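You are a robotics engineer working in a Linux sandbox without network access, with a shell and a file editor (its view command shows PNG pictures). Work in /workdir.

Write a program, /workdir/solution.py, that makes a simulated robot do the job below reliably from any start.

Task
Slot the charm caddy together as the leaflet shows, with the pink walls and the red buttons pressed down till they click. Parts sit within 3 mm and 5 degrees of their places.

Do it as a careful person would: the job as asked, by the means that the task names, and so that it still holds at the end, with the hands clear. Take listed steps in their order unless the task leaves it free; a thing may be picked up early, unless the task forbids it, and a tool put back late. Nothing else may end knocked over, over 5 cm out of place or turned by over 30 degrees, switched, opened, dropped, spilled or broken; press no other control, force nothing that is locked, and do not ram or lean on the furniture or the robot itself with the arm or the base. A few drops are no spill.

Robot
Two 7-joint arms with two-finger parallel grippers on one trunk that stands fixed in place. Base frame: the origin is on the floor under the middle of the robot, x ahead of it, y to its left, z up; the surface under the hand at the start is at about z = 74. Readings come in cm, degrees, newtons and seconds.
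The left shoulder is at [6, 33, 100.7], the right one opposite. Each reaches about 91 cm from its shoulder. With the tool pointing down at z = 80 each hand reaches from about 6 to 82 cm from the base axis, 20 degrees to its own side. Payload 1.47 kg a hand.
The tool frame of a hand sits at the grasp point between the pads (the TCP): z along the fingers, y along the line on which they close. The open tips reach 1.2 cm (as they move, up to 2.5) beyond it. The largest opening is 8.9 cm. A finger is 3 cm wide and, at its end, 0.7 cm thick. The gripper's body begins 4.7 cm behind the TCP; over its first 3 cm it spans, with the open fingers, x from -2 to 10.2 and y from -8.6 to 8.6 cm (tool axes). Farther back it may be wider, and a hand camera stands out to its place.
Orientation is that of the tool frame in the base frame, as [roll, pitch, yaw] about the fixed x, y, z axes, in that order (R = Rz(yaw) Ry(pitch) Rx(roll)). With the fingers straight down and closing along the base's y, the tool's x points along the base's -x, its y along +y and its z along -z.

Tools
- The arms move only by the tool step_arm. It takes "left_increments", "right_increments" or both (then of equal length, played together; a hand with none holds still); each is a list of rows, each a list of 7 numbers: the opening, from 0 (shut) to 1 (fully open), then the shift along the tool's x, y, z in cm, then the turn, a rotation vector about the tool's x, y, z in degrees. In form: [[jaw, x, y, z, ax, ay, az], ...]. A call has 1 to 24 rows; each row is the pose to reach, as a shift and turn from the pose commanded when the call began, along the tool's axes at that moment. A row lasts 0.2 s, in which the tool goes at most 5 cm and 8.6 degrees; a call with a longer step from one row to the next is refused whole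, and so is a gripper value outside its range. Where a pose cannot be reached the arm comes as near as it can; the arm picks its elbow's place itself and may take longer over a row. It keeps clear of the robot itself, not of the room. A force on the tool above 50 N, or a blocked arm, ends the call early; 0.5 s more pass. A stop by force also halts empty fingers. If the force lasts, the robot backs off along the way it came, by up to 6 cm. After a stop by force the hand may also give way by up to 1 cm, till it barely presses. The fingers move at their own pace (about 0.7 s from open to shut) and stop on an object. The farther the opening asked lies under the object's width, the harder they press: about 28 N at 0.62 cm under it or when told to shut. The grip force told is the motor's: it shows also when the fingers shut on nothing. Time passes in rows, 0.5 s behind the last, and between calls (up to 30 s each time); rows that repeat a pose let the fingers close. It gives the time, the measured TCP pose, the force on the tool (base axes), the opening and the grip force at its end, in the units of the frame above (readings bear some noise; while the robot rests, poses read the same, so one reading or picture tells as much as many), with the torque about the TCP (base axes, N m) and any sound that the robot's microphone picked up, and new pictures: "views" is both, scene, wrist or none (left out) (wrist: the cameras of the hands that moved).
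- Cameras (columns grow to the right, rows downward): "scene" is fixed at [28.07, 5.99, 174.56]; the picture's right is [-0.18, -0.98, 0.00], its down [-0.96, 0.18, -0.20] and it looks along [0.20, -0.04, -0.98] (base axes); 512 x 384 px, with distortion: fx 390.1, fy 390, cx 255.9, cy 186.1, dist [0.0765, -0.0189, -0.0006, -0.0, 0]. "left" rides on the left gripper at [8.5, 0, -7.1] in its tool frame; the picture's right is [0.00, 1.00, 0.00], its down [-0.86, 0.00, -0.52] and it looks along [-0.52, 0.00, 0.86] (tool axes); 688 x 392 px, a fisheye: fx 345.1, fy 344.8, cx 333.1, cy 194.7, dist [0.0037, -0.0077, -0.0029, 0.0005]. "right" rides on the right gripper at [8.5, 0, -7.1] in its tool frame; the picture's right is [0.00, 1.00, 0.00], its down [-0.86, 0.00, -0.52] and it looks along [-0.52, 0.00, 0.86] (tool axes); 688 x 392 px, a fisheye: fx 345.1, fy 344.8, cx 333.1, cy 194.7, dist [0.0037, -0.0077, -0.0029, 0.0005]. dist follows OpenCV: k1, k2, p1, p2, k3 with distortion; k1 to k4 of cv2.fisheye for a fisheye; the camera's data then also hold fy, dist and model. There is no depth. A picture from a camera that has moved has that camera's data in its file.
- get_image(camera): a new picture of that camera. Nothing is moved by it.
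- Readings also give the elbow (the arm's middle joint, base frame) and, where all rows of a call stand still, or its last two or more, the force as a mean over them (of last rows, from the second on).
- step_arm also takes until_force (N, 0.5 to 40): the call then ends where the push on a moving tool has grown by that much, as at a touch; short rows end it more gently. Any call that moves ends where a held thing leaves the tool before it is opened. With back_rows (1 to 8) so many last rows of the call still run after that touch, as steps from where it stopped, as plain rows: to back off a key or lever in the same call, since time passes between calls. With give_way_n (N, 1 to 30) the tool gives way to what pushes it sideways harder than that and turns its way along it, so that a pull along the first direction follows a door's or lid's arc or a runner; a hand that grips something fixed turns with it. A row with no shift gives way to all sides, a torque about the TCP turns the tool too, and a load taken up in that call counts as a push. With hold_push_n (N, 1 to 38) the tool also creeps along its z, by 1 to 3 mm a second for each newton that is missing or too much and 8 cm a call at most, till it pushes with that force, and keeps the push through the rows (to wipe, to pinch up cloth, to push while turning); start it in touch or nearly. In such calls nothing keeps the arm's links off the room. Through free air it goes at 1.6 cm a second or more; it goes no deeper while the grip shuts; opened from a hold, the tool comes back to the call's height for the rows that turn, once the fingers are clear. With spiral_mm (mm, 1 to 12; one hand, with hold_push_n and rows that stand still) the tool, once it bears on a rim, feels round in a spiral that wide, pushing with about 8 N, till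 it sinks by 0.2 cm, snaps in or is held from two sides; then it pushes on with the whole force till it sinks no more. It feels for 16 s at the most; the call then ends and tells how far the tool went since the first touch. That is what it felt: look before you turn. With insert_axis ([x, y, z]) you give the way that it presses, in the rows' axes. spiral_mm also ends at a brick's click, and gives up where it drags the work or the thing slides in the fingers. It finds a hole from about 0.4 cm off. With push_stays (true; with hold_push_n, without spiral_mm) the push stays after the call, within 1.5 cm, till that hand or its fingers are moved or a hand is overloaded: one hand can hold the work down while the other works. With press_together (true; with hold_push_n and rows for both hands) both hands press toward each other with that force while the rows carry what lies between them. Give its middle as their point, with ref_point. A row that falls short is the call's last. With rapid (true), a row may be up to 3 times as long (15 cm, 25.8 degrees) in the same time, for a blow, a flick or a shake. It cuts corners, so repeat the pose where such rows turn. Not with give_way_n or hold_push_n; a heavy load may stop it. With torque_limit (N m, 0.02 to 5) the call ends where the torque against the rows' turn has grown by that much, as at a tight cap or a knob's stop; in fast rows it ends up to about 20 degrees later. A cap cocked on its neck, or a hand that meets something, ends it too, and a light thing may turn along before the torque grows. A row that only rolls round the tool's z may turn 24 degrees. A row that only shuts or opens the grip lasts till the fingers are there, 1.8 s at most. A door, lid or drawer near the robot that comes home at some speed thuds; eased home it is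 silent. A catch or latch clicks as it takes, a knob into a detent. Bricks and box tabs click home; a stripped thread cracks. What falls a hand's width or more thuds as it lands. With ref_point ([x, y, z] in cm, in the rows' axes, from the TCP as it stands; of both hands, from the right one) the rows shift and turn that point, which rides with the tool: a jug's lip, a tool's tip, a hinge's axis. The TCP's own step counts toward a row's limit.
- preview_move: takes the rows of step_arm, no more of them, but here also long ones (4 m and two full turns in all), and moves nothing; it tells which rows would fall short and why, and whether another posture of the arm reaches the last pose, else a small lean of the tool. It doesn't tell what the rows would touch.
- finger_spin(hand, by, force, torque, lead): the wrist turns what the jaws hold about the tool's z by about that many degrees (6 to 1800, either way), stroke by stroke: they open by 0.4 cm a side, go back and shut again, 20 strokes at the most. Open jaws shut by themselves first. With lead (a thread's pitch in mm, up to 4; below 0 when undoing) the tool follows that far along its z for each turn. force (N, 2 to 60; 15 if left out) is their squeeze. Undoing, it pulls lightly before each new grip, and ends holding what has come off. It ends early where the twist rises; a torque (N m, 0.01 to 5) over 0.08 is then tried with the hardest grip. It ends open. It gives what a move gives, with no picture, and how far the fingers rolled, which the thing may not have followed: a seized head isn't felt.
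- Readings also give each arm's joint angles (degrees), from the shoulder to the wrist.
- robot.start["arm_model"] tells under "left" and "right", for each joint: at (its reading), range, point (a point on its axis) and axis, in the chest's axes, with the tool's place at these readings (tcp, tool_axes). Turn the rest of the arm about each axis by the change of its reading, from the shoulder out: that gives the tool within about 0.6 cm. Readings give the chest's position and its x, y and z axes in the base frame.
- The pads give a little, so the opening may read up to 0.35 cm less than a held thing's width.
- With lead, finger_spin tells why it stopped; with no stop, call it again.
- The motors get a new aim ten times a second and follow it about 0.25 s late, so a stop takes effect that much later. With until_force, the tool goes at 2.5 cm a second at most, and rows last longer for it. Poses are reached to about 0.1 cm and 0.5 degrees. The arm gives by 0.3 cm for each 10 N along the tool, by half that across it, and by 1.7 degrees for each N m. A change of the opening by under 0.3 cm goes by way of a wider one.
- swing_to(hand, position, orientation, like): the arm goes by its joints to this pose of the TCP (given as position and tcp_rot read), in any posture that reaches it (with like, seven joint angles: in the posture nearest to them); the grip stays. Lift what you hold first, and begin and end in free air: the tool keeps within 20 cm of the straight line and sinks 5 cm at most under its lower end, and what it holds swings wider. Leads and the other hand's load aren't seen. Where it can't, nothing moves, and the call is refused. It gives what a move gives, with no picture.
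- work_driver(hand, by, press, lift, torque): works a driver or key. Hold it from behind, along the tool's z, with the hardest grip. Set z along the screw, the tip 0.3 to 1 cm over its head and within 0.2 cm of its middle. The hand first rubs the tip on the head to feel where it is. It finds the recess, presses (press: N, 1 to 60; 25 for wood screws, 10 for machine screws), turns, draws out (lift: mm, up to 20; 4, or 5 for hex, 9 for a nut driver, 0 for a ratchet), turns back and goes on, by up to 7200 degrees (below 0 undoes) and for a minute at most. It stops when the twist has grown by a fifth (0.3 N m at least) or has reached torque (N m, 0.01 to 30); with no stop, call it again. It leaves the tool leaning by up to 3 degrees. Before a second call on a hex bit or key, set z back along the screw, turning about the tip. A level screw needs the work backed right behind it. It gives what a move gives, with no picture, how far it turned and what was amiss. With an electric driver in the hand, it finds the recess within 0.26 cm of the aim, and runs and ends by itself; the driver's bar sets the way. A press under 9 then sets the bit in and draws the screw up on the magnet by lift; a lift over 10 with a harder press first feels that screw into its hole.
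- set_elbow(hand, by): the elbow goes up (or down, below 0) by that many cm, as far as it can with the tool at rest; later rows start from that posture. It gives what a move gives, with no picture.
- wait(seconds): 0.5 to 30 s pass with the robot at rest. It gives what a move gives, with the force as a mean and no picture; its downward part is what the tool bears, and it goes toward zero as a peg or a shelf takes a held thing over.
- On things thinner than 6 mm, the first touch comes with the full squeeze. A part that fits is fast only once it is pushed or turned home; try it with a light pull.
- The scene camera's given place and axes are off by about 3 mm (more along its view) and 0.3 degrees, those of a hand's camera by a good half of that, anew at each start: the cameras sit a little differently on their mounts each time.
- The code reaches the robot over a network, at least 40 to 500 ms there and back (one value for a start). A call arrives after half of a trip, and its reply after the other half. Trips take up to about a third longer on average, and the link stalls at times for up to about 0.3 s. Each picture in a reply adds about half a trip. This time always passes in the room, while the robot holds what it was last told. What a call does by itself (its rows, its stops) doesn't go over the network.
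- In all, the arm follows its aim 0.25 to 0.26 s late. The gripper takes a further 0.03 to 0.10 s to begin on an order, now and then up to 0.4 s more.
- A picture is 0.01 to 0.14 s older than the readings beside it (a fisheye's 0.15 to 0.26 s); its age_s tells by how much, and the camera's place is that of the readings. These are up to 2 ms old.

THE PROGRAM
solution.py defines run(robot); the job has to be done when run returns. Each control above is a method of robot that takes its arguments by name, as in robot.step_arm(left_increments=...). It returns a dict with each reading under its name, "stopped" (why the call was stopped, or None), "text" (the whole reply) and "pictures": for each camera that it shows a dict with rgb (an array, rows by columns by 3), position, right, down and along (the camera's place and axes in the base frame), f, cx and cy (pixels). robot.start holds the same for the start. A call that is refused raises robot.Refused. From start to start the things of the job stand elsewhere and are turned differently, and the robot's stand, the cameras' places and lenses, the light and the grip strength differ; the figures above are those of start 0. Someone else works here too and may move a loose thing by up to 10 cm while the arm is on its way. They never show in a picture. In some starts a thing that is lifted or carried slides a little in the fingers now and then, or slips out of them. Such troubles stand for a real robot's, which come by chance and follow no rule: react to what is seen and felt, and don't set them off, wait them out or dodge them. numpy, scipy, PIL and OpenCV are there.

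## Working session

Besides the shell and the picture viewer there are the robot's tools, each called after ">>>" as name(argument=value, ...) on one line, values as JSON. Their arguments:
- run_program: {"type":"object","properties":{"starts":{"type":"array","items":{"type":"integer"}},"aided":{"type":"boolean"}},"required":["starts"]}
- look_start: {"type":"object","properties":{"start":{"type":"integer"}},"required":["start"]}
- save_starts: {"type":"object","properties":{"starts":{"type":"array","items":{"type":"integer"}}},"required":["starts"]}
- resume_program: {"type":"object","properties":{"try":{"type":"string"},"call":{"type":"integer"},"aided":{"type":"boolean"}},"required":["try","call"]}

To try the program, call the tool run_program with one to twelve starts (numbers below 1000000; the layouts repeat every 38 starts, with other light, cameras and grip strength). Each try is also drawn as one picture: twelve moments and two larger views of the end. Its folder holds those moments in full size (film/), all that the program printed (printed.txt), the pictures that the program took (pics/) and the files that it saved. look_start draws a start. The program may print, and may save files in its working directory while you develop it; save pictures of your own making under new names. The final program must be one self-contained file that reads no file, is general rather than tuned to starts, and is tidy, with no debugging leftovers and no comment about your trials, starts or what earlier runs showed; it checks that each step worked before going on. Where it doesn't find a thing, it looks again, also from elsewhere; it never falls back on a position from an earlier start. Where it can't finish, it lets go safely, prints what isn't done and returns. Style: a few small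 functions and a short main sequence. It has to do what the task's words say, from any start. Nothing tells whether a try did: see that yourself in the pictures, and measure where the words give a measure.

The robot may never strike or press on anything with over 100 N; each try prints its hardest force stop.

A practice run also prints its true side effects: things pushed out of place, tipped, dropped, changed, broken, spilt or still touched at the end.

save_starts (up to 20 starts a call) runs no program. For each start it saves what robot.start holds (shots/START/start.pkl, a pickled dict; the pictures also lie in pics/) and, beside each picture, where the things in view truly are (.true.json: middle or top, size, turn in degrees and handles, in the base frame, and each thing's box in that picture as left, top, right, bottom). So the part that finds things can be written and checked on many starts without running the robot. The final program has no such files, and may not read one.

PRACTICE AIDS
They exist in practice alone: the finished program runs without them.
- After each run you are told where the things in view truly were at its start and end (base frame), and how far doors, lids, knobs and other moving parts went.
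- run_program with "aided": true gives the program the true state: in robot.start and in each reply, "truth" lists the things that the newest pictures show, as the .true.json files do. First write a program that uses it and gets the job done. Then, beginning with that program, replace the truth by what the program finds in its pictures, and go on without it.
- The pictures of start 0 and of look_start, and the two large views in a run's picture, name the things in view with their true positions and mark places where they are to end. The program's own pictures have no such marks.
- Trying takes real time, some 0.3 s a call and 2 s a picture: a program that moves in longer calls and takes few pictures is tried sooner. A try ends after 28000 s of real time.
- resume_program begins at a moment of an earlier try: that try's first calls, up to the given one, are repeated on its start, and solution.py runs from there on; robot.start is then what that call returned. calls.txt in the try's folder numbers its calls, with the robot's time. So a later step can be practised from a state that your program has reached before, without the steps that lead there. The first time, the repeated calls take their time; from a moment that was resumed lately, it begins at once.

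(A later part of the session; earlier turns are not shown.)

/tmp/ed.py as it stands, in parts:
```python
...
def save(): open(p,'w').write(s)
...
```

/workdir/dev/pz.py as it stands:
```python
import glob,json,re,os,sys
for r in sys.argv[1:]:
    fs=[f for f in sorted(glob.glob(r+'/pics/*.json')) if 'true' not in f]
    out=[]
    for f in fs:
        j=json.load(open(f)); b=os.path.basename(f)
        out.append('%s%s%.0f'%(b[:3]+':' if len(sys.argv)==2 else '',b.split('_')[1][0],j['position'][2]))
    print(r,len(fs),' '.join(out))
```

```bash
cd /workdir && python3 dev/pz.py runs/035_start* 2>&1 | cut -c1-420; for r in runs/035_start*; do echo "$r printed: $(wc -c < $r/printed.txt)"; done; ls runs/035_start194; echo; grep -i -c -E "thud|slip|left the" runs/035_start*/calls.txt; head -12 runs/035_start194/calls.txt | cut -c1-220
```

```text
runs/035_start191 70 l106 r107 s187 l115 r115 s187 l93 l91 r105 r94 r94 l98 l98 l105 l97 l92 r100 l93 r100 l89 r100 l97 l92 r100 l92 r100 l90 r100 r102 r95 l101 r101 l101 r98 l101 r101 r96 l101 r102 l101 r98 l101 r101 r96 l101 r102 l101 r98 l101 l93 l88 r100 l102 r100 l98 r100 r93 r88 l101 r102 l101 r98 l101 r98 r88 l100 r102 l100 r98 l100
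runs/035_start194 74 l108 r105 s174 l115 r115 s174 r105 r94 r94 l105 l94 l94 l97 l92 r100 l93 r100 l89 r100 l96 l92 l105 l105 l105 l96 l96 l96 r100 l93 r100 l89 r100 l102 l95 r100 l101 r100 l98 r100 r103 r98 l100 r103 l100 r100 l100 r101 r96 l101 r102 l101 r98 l101 l98 l88 r100 l102 r100 l98 r100 l98 l88 r100 l102 r100 l98 r100 r98 r88 l100 r102 l100 r98 l100
runs/035_start197 73 l112 r115 s177 l115 r115 s177 r105 r94 r94 l105 l94 l96 l97 l92 r100 l92 r100 l89 r100 l98 l93 r100 l94 r100 l90 r100 r102 r95 l100 r101 l100 r98 l100 r101 r96 l100 r102 l100 r99 l100 r101 r96 l100 r102 l100 r98 l100 l96 l88 r93 r93 s177 l94 l88 r100 l102 r100 l98 r100 l101 l91 r100 l105 r100 l101 r100 r93 r88 l100 r102 l100 r98 l100
runs/035_start200 84 l111 r115 s186 l115 r115 s186 l100 l98 r98 r89 r105 r94 r94 l98 l98 l105 l97 l90 r100 l91 r100 l87 r100 l91 r100 l87 r100 l97 l92 r100 l92 r100 l89 r100 r102 r95 l100 r101 l100 r97 l100 r101 r96 l101 r102 l101 r98 l101 r102 l101 r99 l101 r101 r96 l100 r102 l101 r98 l100 r102 l100 r98 l100 l93 l88 r101 l102 r101 l98 r101 r100 r89 l100 r103 l100 r100 l100 l98 l88 r100 l102 r100 l98 r100
runs/035_start203 118 l115 r115 s175 l115 r115 s175 r105 r94 r94 l105 l94 l98 l98 l92 r100 l92 r100 l89 r100 l97 l92 r100 l92 r100 l89 r100 r102 r95 l100 l100 s175 l115 r120 r120 r120 r98 r98 r98 r103 l115 r105 r105 r105 r95 r94 r95 r105 r105 r105 r95 r95 r95 l100 l100 s175 r113 r113 r113 r93 r93 r93 r104 l113 r105 r105 r105 r94 r95 r95 l100 l100 s175 l100 r98 l100 l100 s175 l115 r115 s175 l100 r110 l100 r103 r98 l10
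runs/035_start206 74 l112 r112 s171 l115 r115 s171 r105 r94 r94 l105 l94 l98 l97 l90 r100 l91 r100 l87 r100 l97 l92 r100 l93 r100 l89 r100 r102 r95 l100 r101 l100 r97 l100 r101 r96 l100 r102 l100 r98 l100 r101 r96 l100 r102 l100 r99 l100 r98 r88 l100 r102 l100 r98 l100 r98 r87 r93 l115 r115 s171 r93 r88 l100 r102 l100 r98 l100 r98 r88 l100 r102 l100 r98 l100
runs/035_start209 70 l105 r115 s174 l115 r115 s174 l93 l90 r105 r94 r94 l105 l94 l94 l97 l92 r100 l93 r100 l89 r100 l97 l92 r100 l93 r100 l89 r100 r102 r95 l100 r101 l100 r97 l100 r101 r94 l100 r100 l100 r97 l100 r101 r94 l100 r100 l100 r97 l100 l93 l88 r100 l102 r100 l99 r100 l98 l88 r100 l102 r100 l98 r100 l99 l88 r100 l102 r100 l98 r100
runs/035_start212 72 l105 r112 s172 l115 r115 s172 l99 l98 l95 l92 r105 r94 r94 l94 l94 l105 l96 l92 r100 l93 r100 l89 r100 l97 l92 r101 l93 r101 l89 r101 l102 l95 r100 l101 r100 l98 r100 r103 r98 l100 r103 l100 r100 l100 r102 r97 l100 r104 l100 r100 l100 l96 l88 r100 l102 r100 l98 r100 l98 l88 r100 l102 r100 l98 r100 r95 r89 l100 r103 l100 r100 l100
runs/035_start216 84 l112 r111 s172 l115 r115 s172 l93 l91 r105 r94 r97 l99 l98 l105 l97 l92 r100 l93 r100 l89 r100 l96 l92 l105 l105 l105 l93 l93 l93 l105 r113 l105 l105 l105 l95 l95 l95 r100 l93 r100 l89 r100 r102 r95 l100 r101 l100 r98 l100 r101 r95 l100 r100 l100 r97 l100 r104 r99 l100 r105 l100 r105 l100 l94 l88 r100 l102 r100 l99 r100 l98 l88 r100 l102 r100 l98 r100 l99 l88 r101 l102 r101 l98 r101
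runs/035_start219 76 l105 r110 s173 l115 r115 s173 r105 r94 r96 l105 l94 l98 l98 l92 r100 l93 r100 l89 r100 l98 l92 r101 l93 r101 l89 r101 l93 r101 l89 r101 l93 r101 l89 r101 r102 r95 l101 r101 l101 r97 l101 r101 r96 l100 r102 l100 r98 l100 r101 r96 l100 r102 l100 r99 l100 l93 l88 r100 l102 r100 l98 r100 r98 r88 l100 r102 l100 r98 l100 r98 r88 l101 r102 l101 r98 l101
runs/035_start221 85 l114 r111 s175 l115 r115 s175 l100 l98 r93 r90 r105 r94 r94 l105 l95 l97 l97 l92 r100 l93 r100 l89 r100 l97 l92 r100 l93 r100 l91 r100 r102 r96 l101 r101 r107 r107 r107 r97 r97 r97 l100 r99 l100 r96 l100 r103 r98 l101 r103 l101 r101 l101 r101 r96 l100 r102 l100 r99 l100 l93 l93 s175 l93 l88 l97 l91 r100 l105 r100 l102 r100 r100 r89 l100 r104 l100 r100 l100 r98 r88 l100 r102 l100 r98 l100
runs/035_start226 108 l108 r109 s171 l115 r115 s171 r96 r90 r94 r94 r105 l105 l94 l98 l98 l93 r100 l94 r100 l90 r100 l98 l93 r100 l94 r101 l90 r101 r102 r95 l100 r101 l100 r98 l100 r101 r96 l100 r102 l100 r102 l100 r106 l100 r102 l100 r106 l100 r102 l100 r106 l100 r102 l100 r106 l100 r102 r105 r105 r105 r103 r103 r103 l100 r102 l100 r98 l100 r101 r101 s171 l101 l101 s171 r104 r99 l101 r105 l101 r102 l101 l95 l89 l105
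runs/035_start191 printed: 0
runs/035_start194 printed: 0
runs/035_start197 printed: 0
runs/035_start200 printed: 0
runs/035_start203 printed: 0
runs/035_start206 printed: 0
runs/035_start209 printed: 0
runs/035_start212 printed: 0
runs/035_start216 printed: 0
runs/035_start219 printed: 0
runs/035_start221 printed: 0
runs/035_start226 printed: 0
calls.txt
film
film.png
pics
printed.txt
solution.py

runs/035_start191/calls.txt:0
runs/035_start194/calls.txt:0
runs/035_start197/calls.txt:0
runs/035_start200/calls.txt:0
runs/035_start203/calls.txt:0
runs/035_start206/calls.txt:0
runs/035_start209/calls.txt:0
runs/035_start212/calls.txt:0
runs/035_start216/calls.txt:0
runs/035_start219/calls.txt:0
runs/035_start221/calls.txt:0
runs/035_start226/calls.txt:0
1 3.2 s step_arm
2 5.0 s set_elbow
3 6.8 s step_arm
4 6.8 s get_image
5 10.3 s step_arm
6 12.1 s set_elbow
7 15.4 s step_arm
8 15.5 s get_image
9 19.1 s step_arm
10 19.1 s get_image
11 30.6 s step_arm
12 30.7 s get_image
```

```bash
cd /workdir && sed -n 1520,1669p solution.py
```

```text
        own = arm.look()
        fit(floor.group, [side, own], (4, 2))
        if arm.held.shape is not BUTTON:
            measure_grip(cell, arm, side, own)
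    return True


def sink(cell, arm, place):
    """Lower the held part into a place, and push one that clicks until it does; returns how high it stays."""
    kind, clicks = KINDS[arm.held.shape], cell.clicks
    height = lower(arm, place, kind.entry)
    for force, depth in ((GENTLE, 0), (FIRM, 0.2)):
        if kind.clicks and cell.clicks <= clicks and height < kind.entry - depth:
            arm.shift(-UP, CREEP, until_force=force)
    return 0.0 if kind.clicks and cell.clicks > clicks else height


def insert(cell, arm, seat):
    """Put the held part into its seat, feeling around it if need be; returns how high it stays, None if it isn't in."""
    entry = KINDS[arm.held.shape].entry
    for reach in (0, 0.2, 0.2, 0.35, 0.2):
        if not hover(cell, arm, seat):
            arm.shift(UP * 4.5, 0.8)
            continue
        for nudge in dict.fromkeys([(0, 0), (reach, 0), (-reach, 0), (0, reach), (0, -reach)]):
            height = sink(cell, arm, cell.floor.T @ seat @ pose((*nudge, 0)))
            if height < min(1.2, entry - 0.3):
                return height
            arm.shift(UP * 1.5, 0.5)
            if arm.load() > 1.7:
                arm.shift(-UP * 1.5, CREEP, until_force=4)
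                return height
            arm.shift(UP * max(0, entry - height), 0.8)
    return None


def press(cell, part, force):
    """Press a part down with the shut fingertips; returns the arm, and how high the part stays over its seat."""
    top = part.shape.height + BUTTON_DOME * (part.shape is BUTTON)
    spots = apply(part.T, [(x, 0, top) for x in ((-3.6, 3.6) if part.shape is LONG_WALL else (0,))])
    _, arm, grasp, _ = choose(cell, part, touches(part, spots, range(0, 360, 90), LEANS[:7], 0.0), [part.T])
    arm.opening, T = 0.0, part.T @ grasp.T
    if come_down(cell, arm, shifted(T, UP * (min(2, KINDS[part.shape].entry) + 0.6))):
        arm.move(shifted(T, -UP * 1.5), CREEP, until_force=4)
    arm.shift(-UP * 1.5, CREEP, until_force=force)
    height = arm.T[2, 3] - T[2, 3]
    arm.shift(UP * 5)
    return arm, height


def confirm(cell, arm, part, height):
    """Make sure, by feel and sight, that a part just let go sits in its seat; press it down if need be."""
    for force in (GENTLE, FIRM, HARD):
        if height > 0.25:
            arm, height = press(cell, part, force)
    seat = inv(cell.floor.T) @ part.T
    if -0.6 < height < 0.35:
        if (match([part], watch_floor(cell, cell.other(arm), seat), cell.standing([part])) or 0) > 0.55:
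            return True
    part.join([])
    locate(cell, part, part.middle)
    if norm(part.middle - apply(cell.floor.T @ seat, part.shape.middle)) < 0.35:
        part.T = cell.floor.T @ seat
        part.join(cell.floor.group)
    return part in cell.floor.group


def click_home(cell):
    """Press the parts that click, the latest first, while one has not clicked or has popped out; False if in vain."""
    parts = [part for part in cell.floor.group[:0:-1] if KINDS[part.shape].clicks]
    for force, part in product((GENTLE, FIRM, GENTLE), parts):
        if cell.clicks < len(parts):
            press(cell, part, force)
    clicked, cell.clicks = cell.clicks >= len(parts), len(parts)
    return clicked


def fit_part(cell, arm, seat):
    """Take the held part to its seat (in the floor's frame); False if it isn't there in the end."""
    part, floor = arm.held, cell.floor
    height = insert(cell, arm, seat)
    if height is None:
        set_down(cell, arm, pose())
        return False
    release(arm)
    part.T, part.above, part.doubtful = floor.T @ seat, 0.0, False
    part.join(floor.group)
    return confirm(cell, arm, part, height)


def attempt(cell, shape):
    """Take one step toward fitting a part of some kind; True once it is in its seat."""
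    for part in cell.loose():
        if part.doubtful:
            locate(cell, part, part.middle)
    part = min(cell.loose(shape), key=lambda p: (not p.handled, p.upright, norm(p.place - cell.floor.place)))
    if shape is BAR and abs(part.T[2, 1]) > 0.7 and topple(cell, part):
        return False
    plan = plan_pick(cell, part)
    if plan.cost > HOPELESS and len(part.group) == 1 and make_room(cell, part):
        return False
    seat = None if plan.goal is None else inv(cell.floor.T) @ plan.goal
    if not pick(cell, part, plan):
        return False
    return set_right(cell, plan.arm) if seat is None else fit_part(cell, plan.arm, seat)


def install(cell, shape):
    for _ in range(24):
        try:
            if attempt(cell, shape):
                return
        except Dropped as drop:
            release(drop.arm)
    raise Trouble(f"the {shape.name} could not be fitted")


def assemble(cell):
    survey(cell, cell.groups)
    cell.back = cell.obstacles()[:, 0].max() + 3
    cell.bench = cv2.convexHull(cell.obstacles()[:, :2].astype(np.float32))
    rack_home = cell.long_rack.T
    bring_rack(cell)
    drawn = cell.long_rack.T @ inv(rack_home)
    bring_floor(cell)
    for arm in cell.arms[::-1]:
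        calibrate(cell, arm)
    clicked = True
    for shape, kind in KINDS.items():
        for _ in kind.seats:
            install(cell, shape)
            clicked &= click_home(cell)
        if shape is LONG_WALL:
            return_rack(cell, inv(drawn) @ cell.long_rack.T)
    if not clicked:
        raise Trouble("a wall or a button was not heard to click")


def run(robot):
    cell = Cell(robot)
    try:
        assemble(cell)
    except Trouble as trouble:
        left_over = [part.shape.name for shape in KINDS for part in cell.loose(shape)]
        print(f"Not finished: {trouble}. Still to be fitted: {', '.join(left_over) or 'nothing else'}.")
    for arm in sorted(cell.arms, key=lambda arm: arm.held is None):
        with suppress(Trouble):
            if arm.held:
                set_down(cell, arm, pose(yaw=-yaw_of(arm.T)) @ arm.T @ arm.grip)
            park(cell, arm)
```

```bash
cd /workdir && cat dev/pz.py; python3 - <<'E'
import glob, json, os
from PIL import Image, ImageDraw
def sheet(run, lo, hi, out):
    files = sorted(glob.glob(f"runs/{run}/pics/*.png"))
    files = [f for f in files if not os.path.basename(f).startswith("000")][lo:hi]
    W,H=459,261
    im = Image.new("RGB",(W*4,H*((len(files)+3)//4)))
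    for i,f in enumerate(files):
        p = Image.open(f).convert("RGB").resize((W,H))
        ImageDraw.Draw(p).text((4,4),os.path.basename(f),fill=(255,255,0))
        im.paste(p,(W*(i%4),H*(i//4)))
    im.save(out); print(run,[os.path.basename(f) for f in files])
sheet("035_start221",28,44,"/tmp/s221.png")
sheet("035_start194",18,30,"/tmp/s194.png")
sheet("035_start216",20,40,"/tmp/s216.png")
E
```

```text
import glob,json,re,os,sys
for r in sys.argv[1:]:
    fs=[f for f in sorted(glob.glob(r+'/pics/*.json')) if 'true' not in f]
    out=[]
    for f in fs:
        j=json.load(open(f)); b=os.path.basename(f)
        out.append('%s%s%.0f'%(b[:3]+':' if len(sys.argv)==2 else '',b.split('_')[1][0],j['position'][2]))
    print(r,len(fs),' '.join(out))
035_start221 ['138_right.png', '149_left.png', '150_right.png', '157_right.png', '160_right.png', '162_right.png', '164_right.png', '166_right.png', '169_right.png', '181_left.png', '182_right.png', '184_left.png', '185_right.png', '193_left.png', '198_right.png', '201_right.png']
035_start194 ['084_left.png', '086_left.png', '089_left.png', '091_left.png', '094_left.png', '096_left.png', '108_right.png', '109_left.png', '111_right.png', '113_left.png', '118_right.png', '123_left.png']
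035_start216 ['100_left.png', '103_left.png', '106_left.png', '108_left.png', '111_left.png', '113_left.png', '128_left.png', '129_right.png', '148_left.png', '151_left.png', '153_left.png', '155_left.png', '157_left.png', '160_left.png', '174_right.png', '175_left.png', '177_right.png', '178_left.png', '183_right.png', '189_right.png']
```

View /tmp/s221.png

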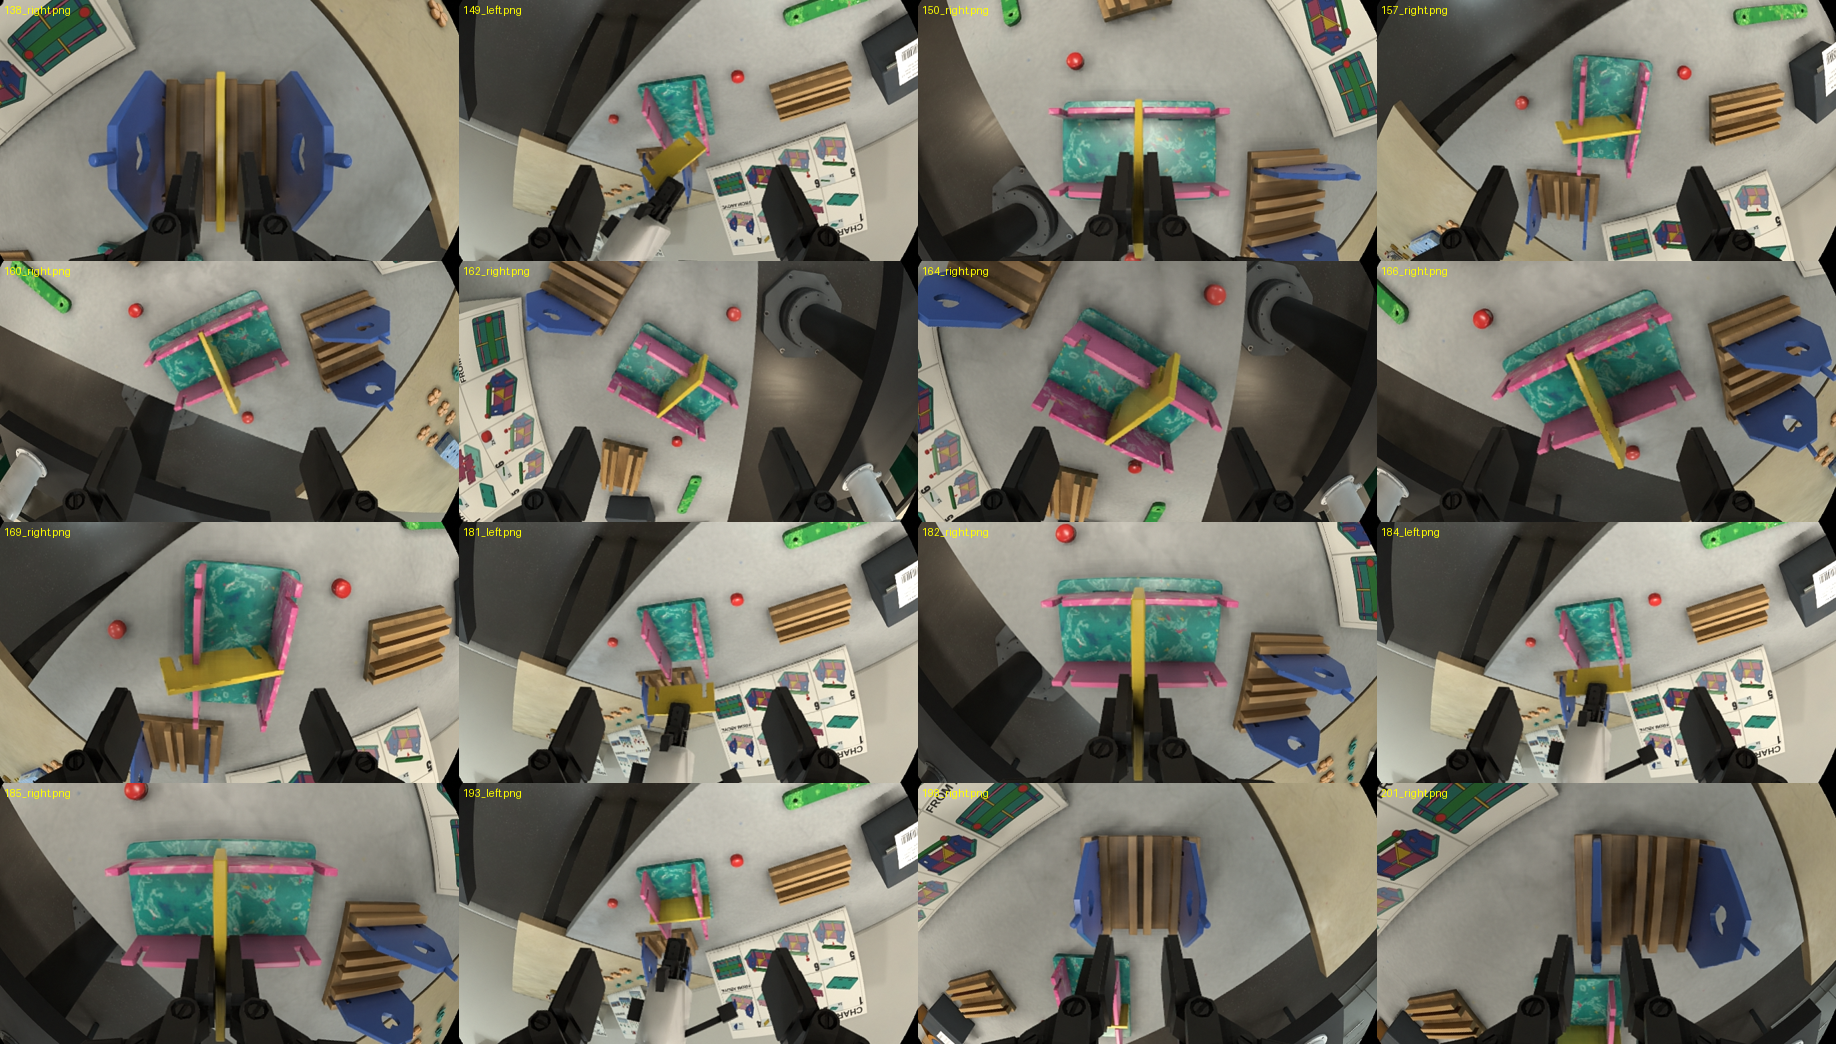

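View /tmp/s194.png

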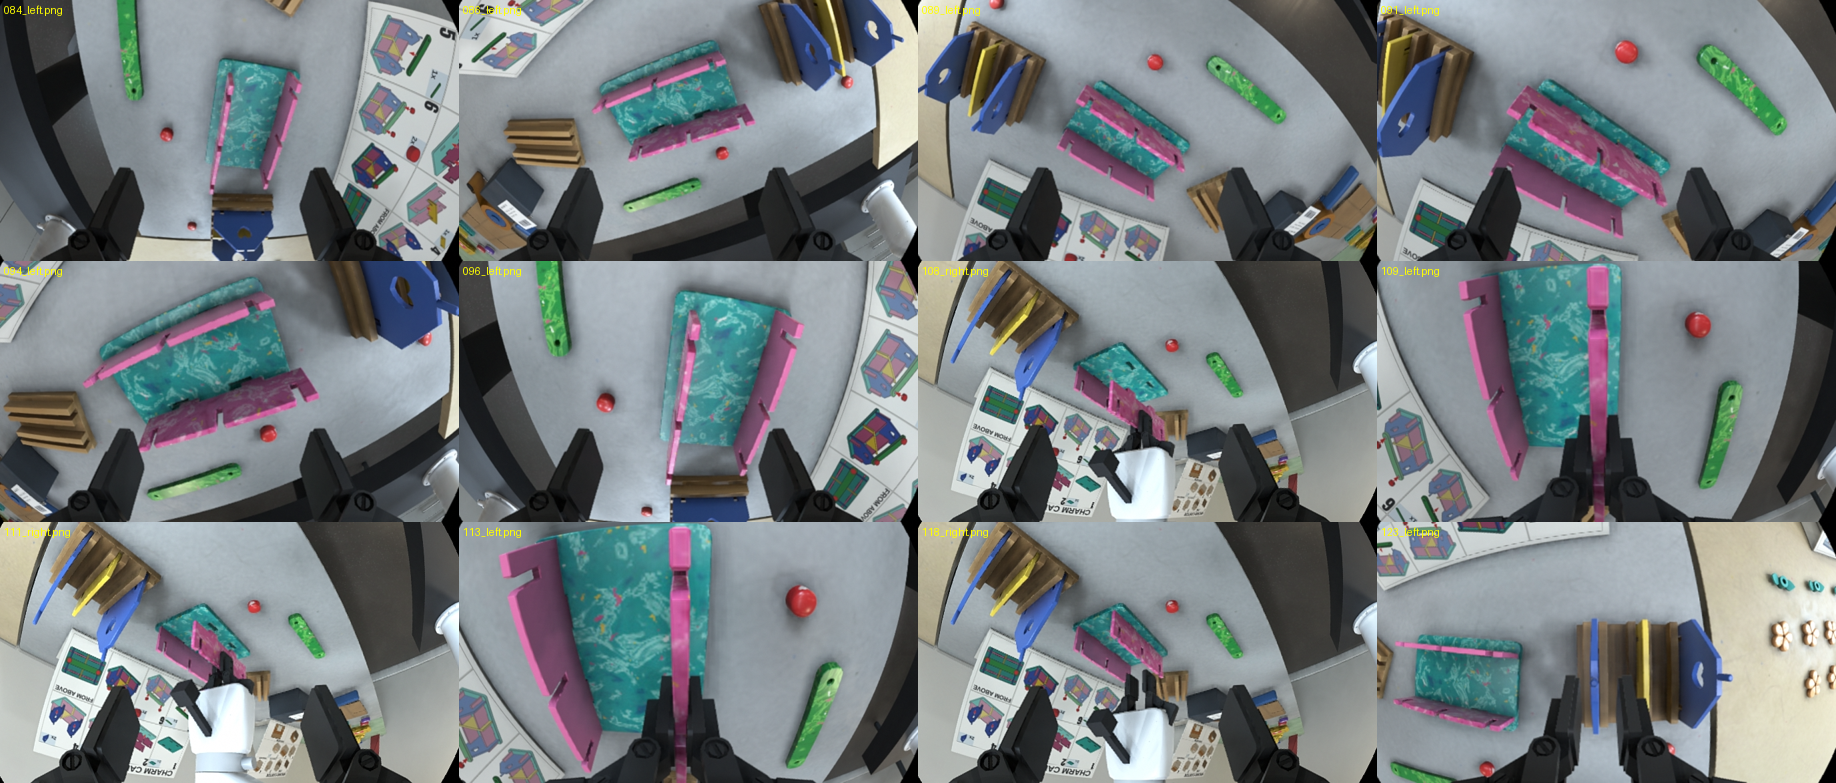

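View /tmp/s216.png

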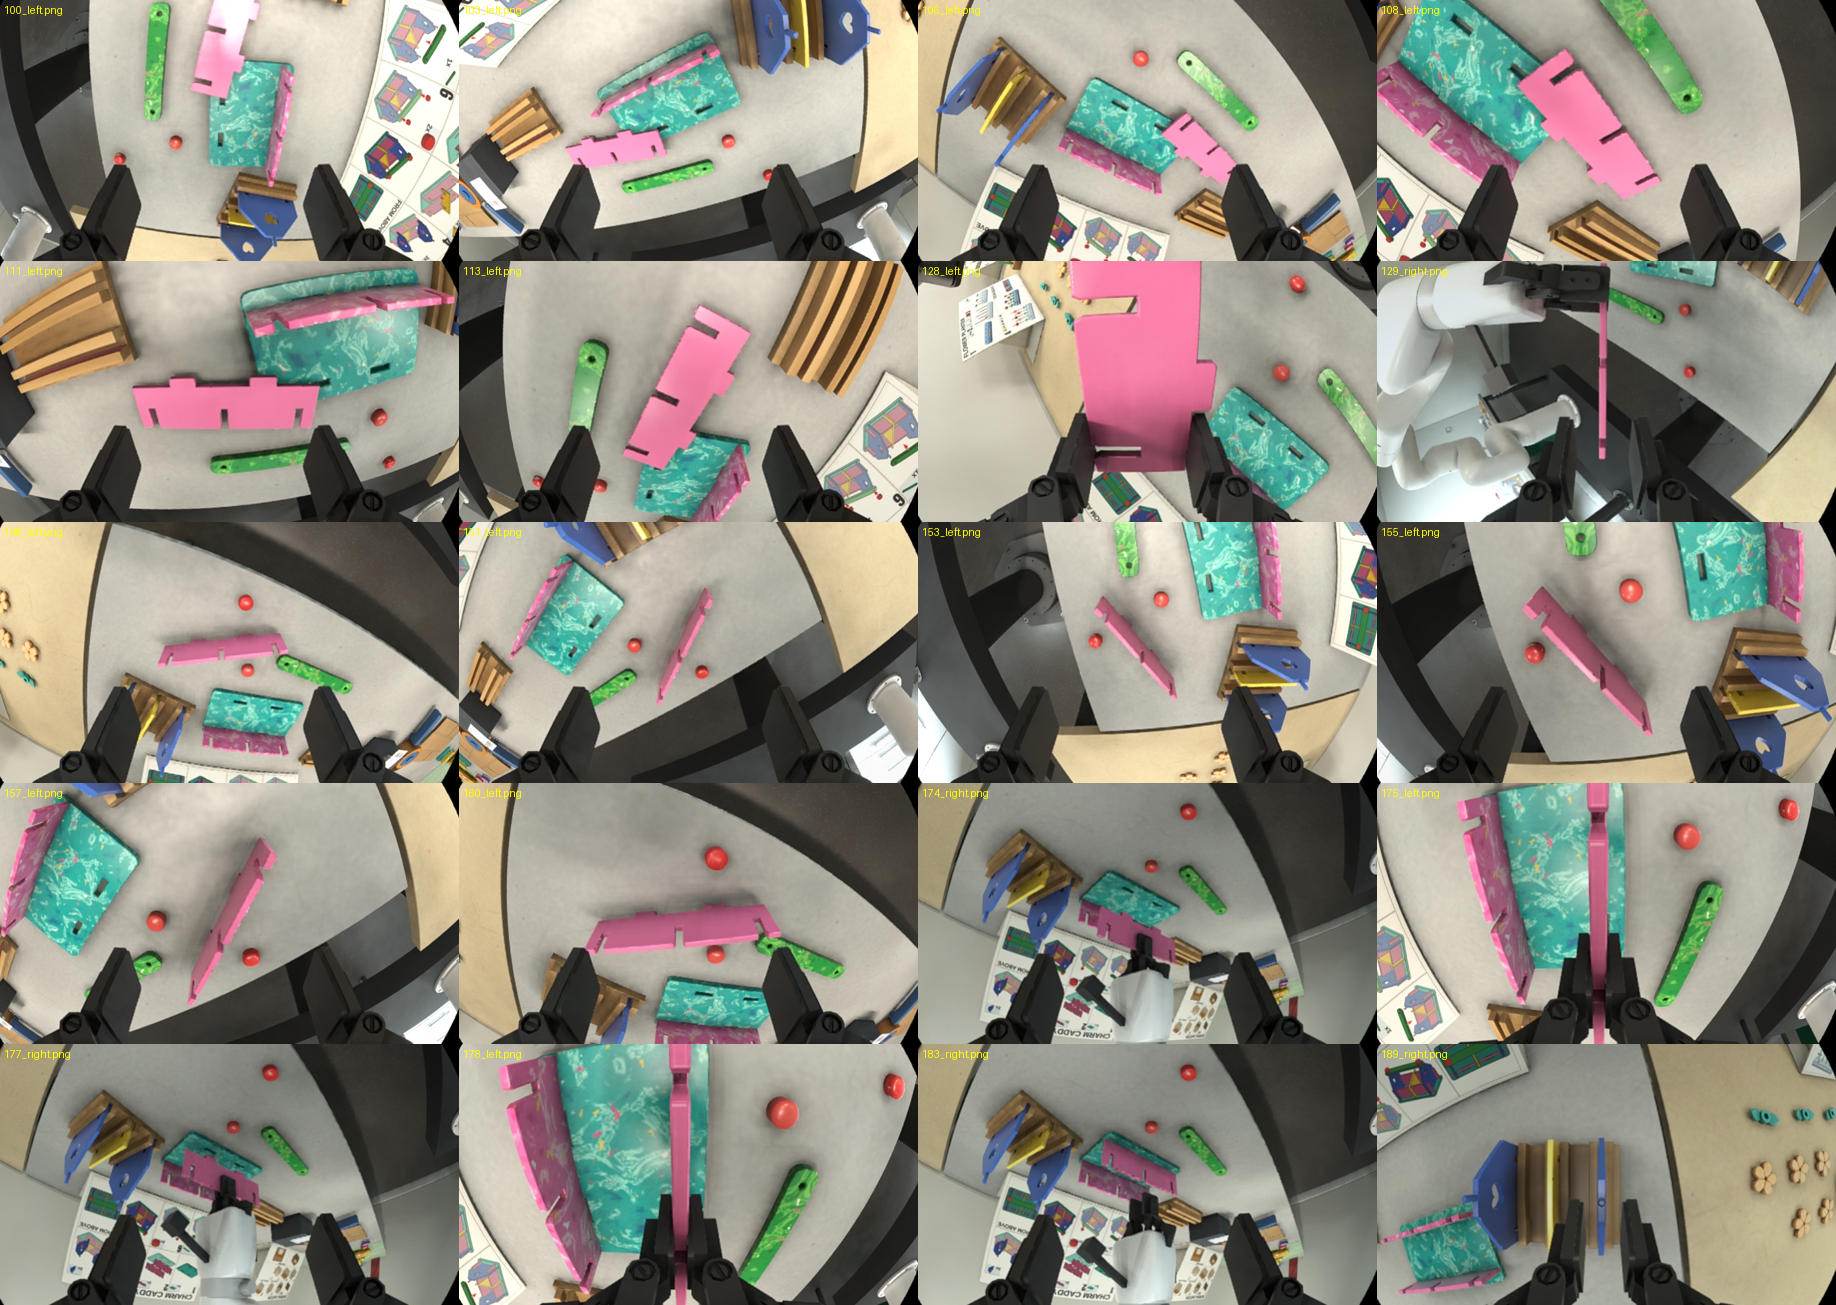

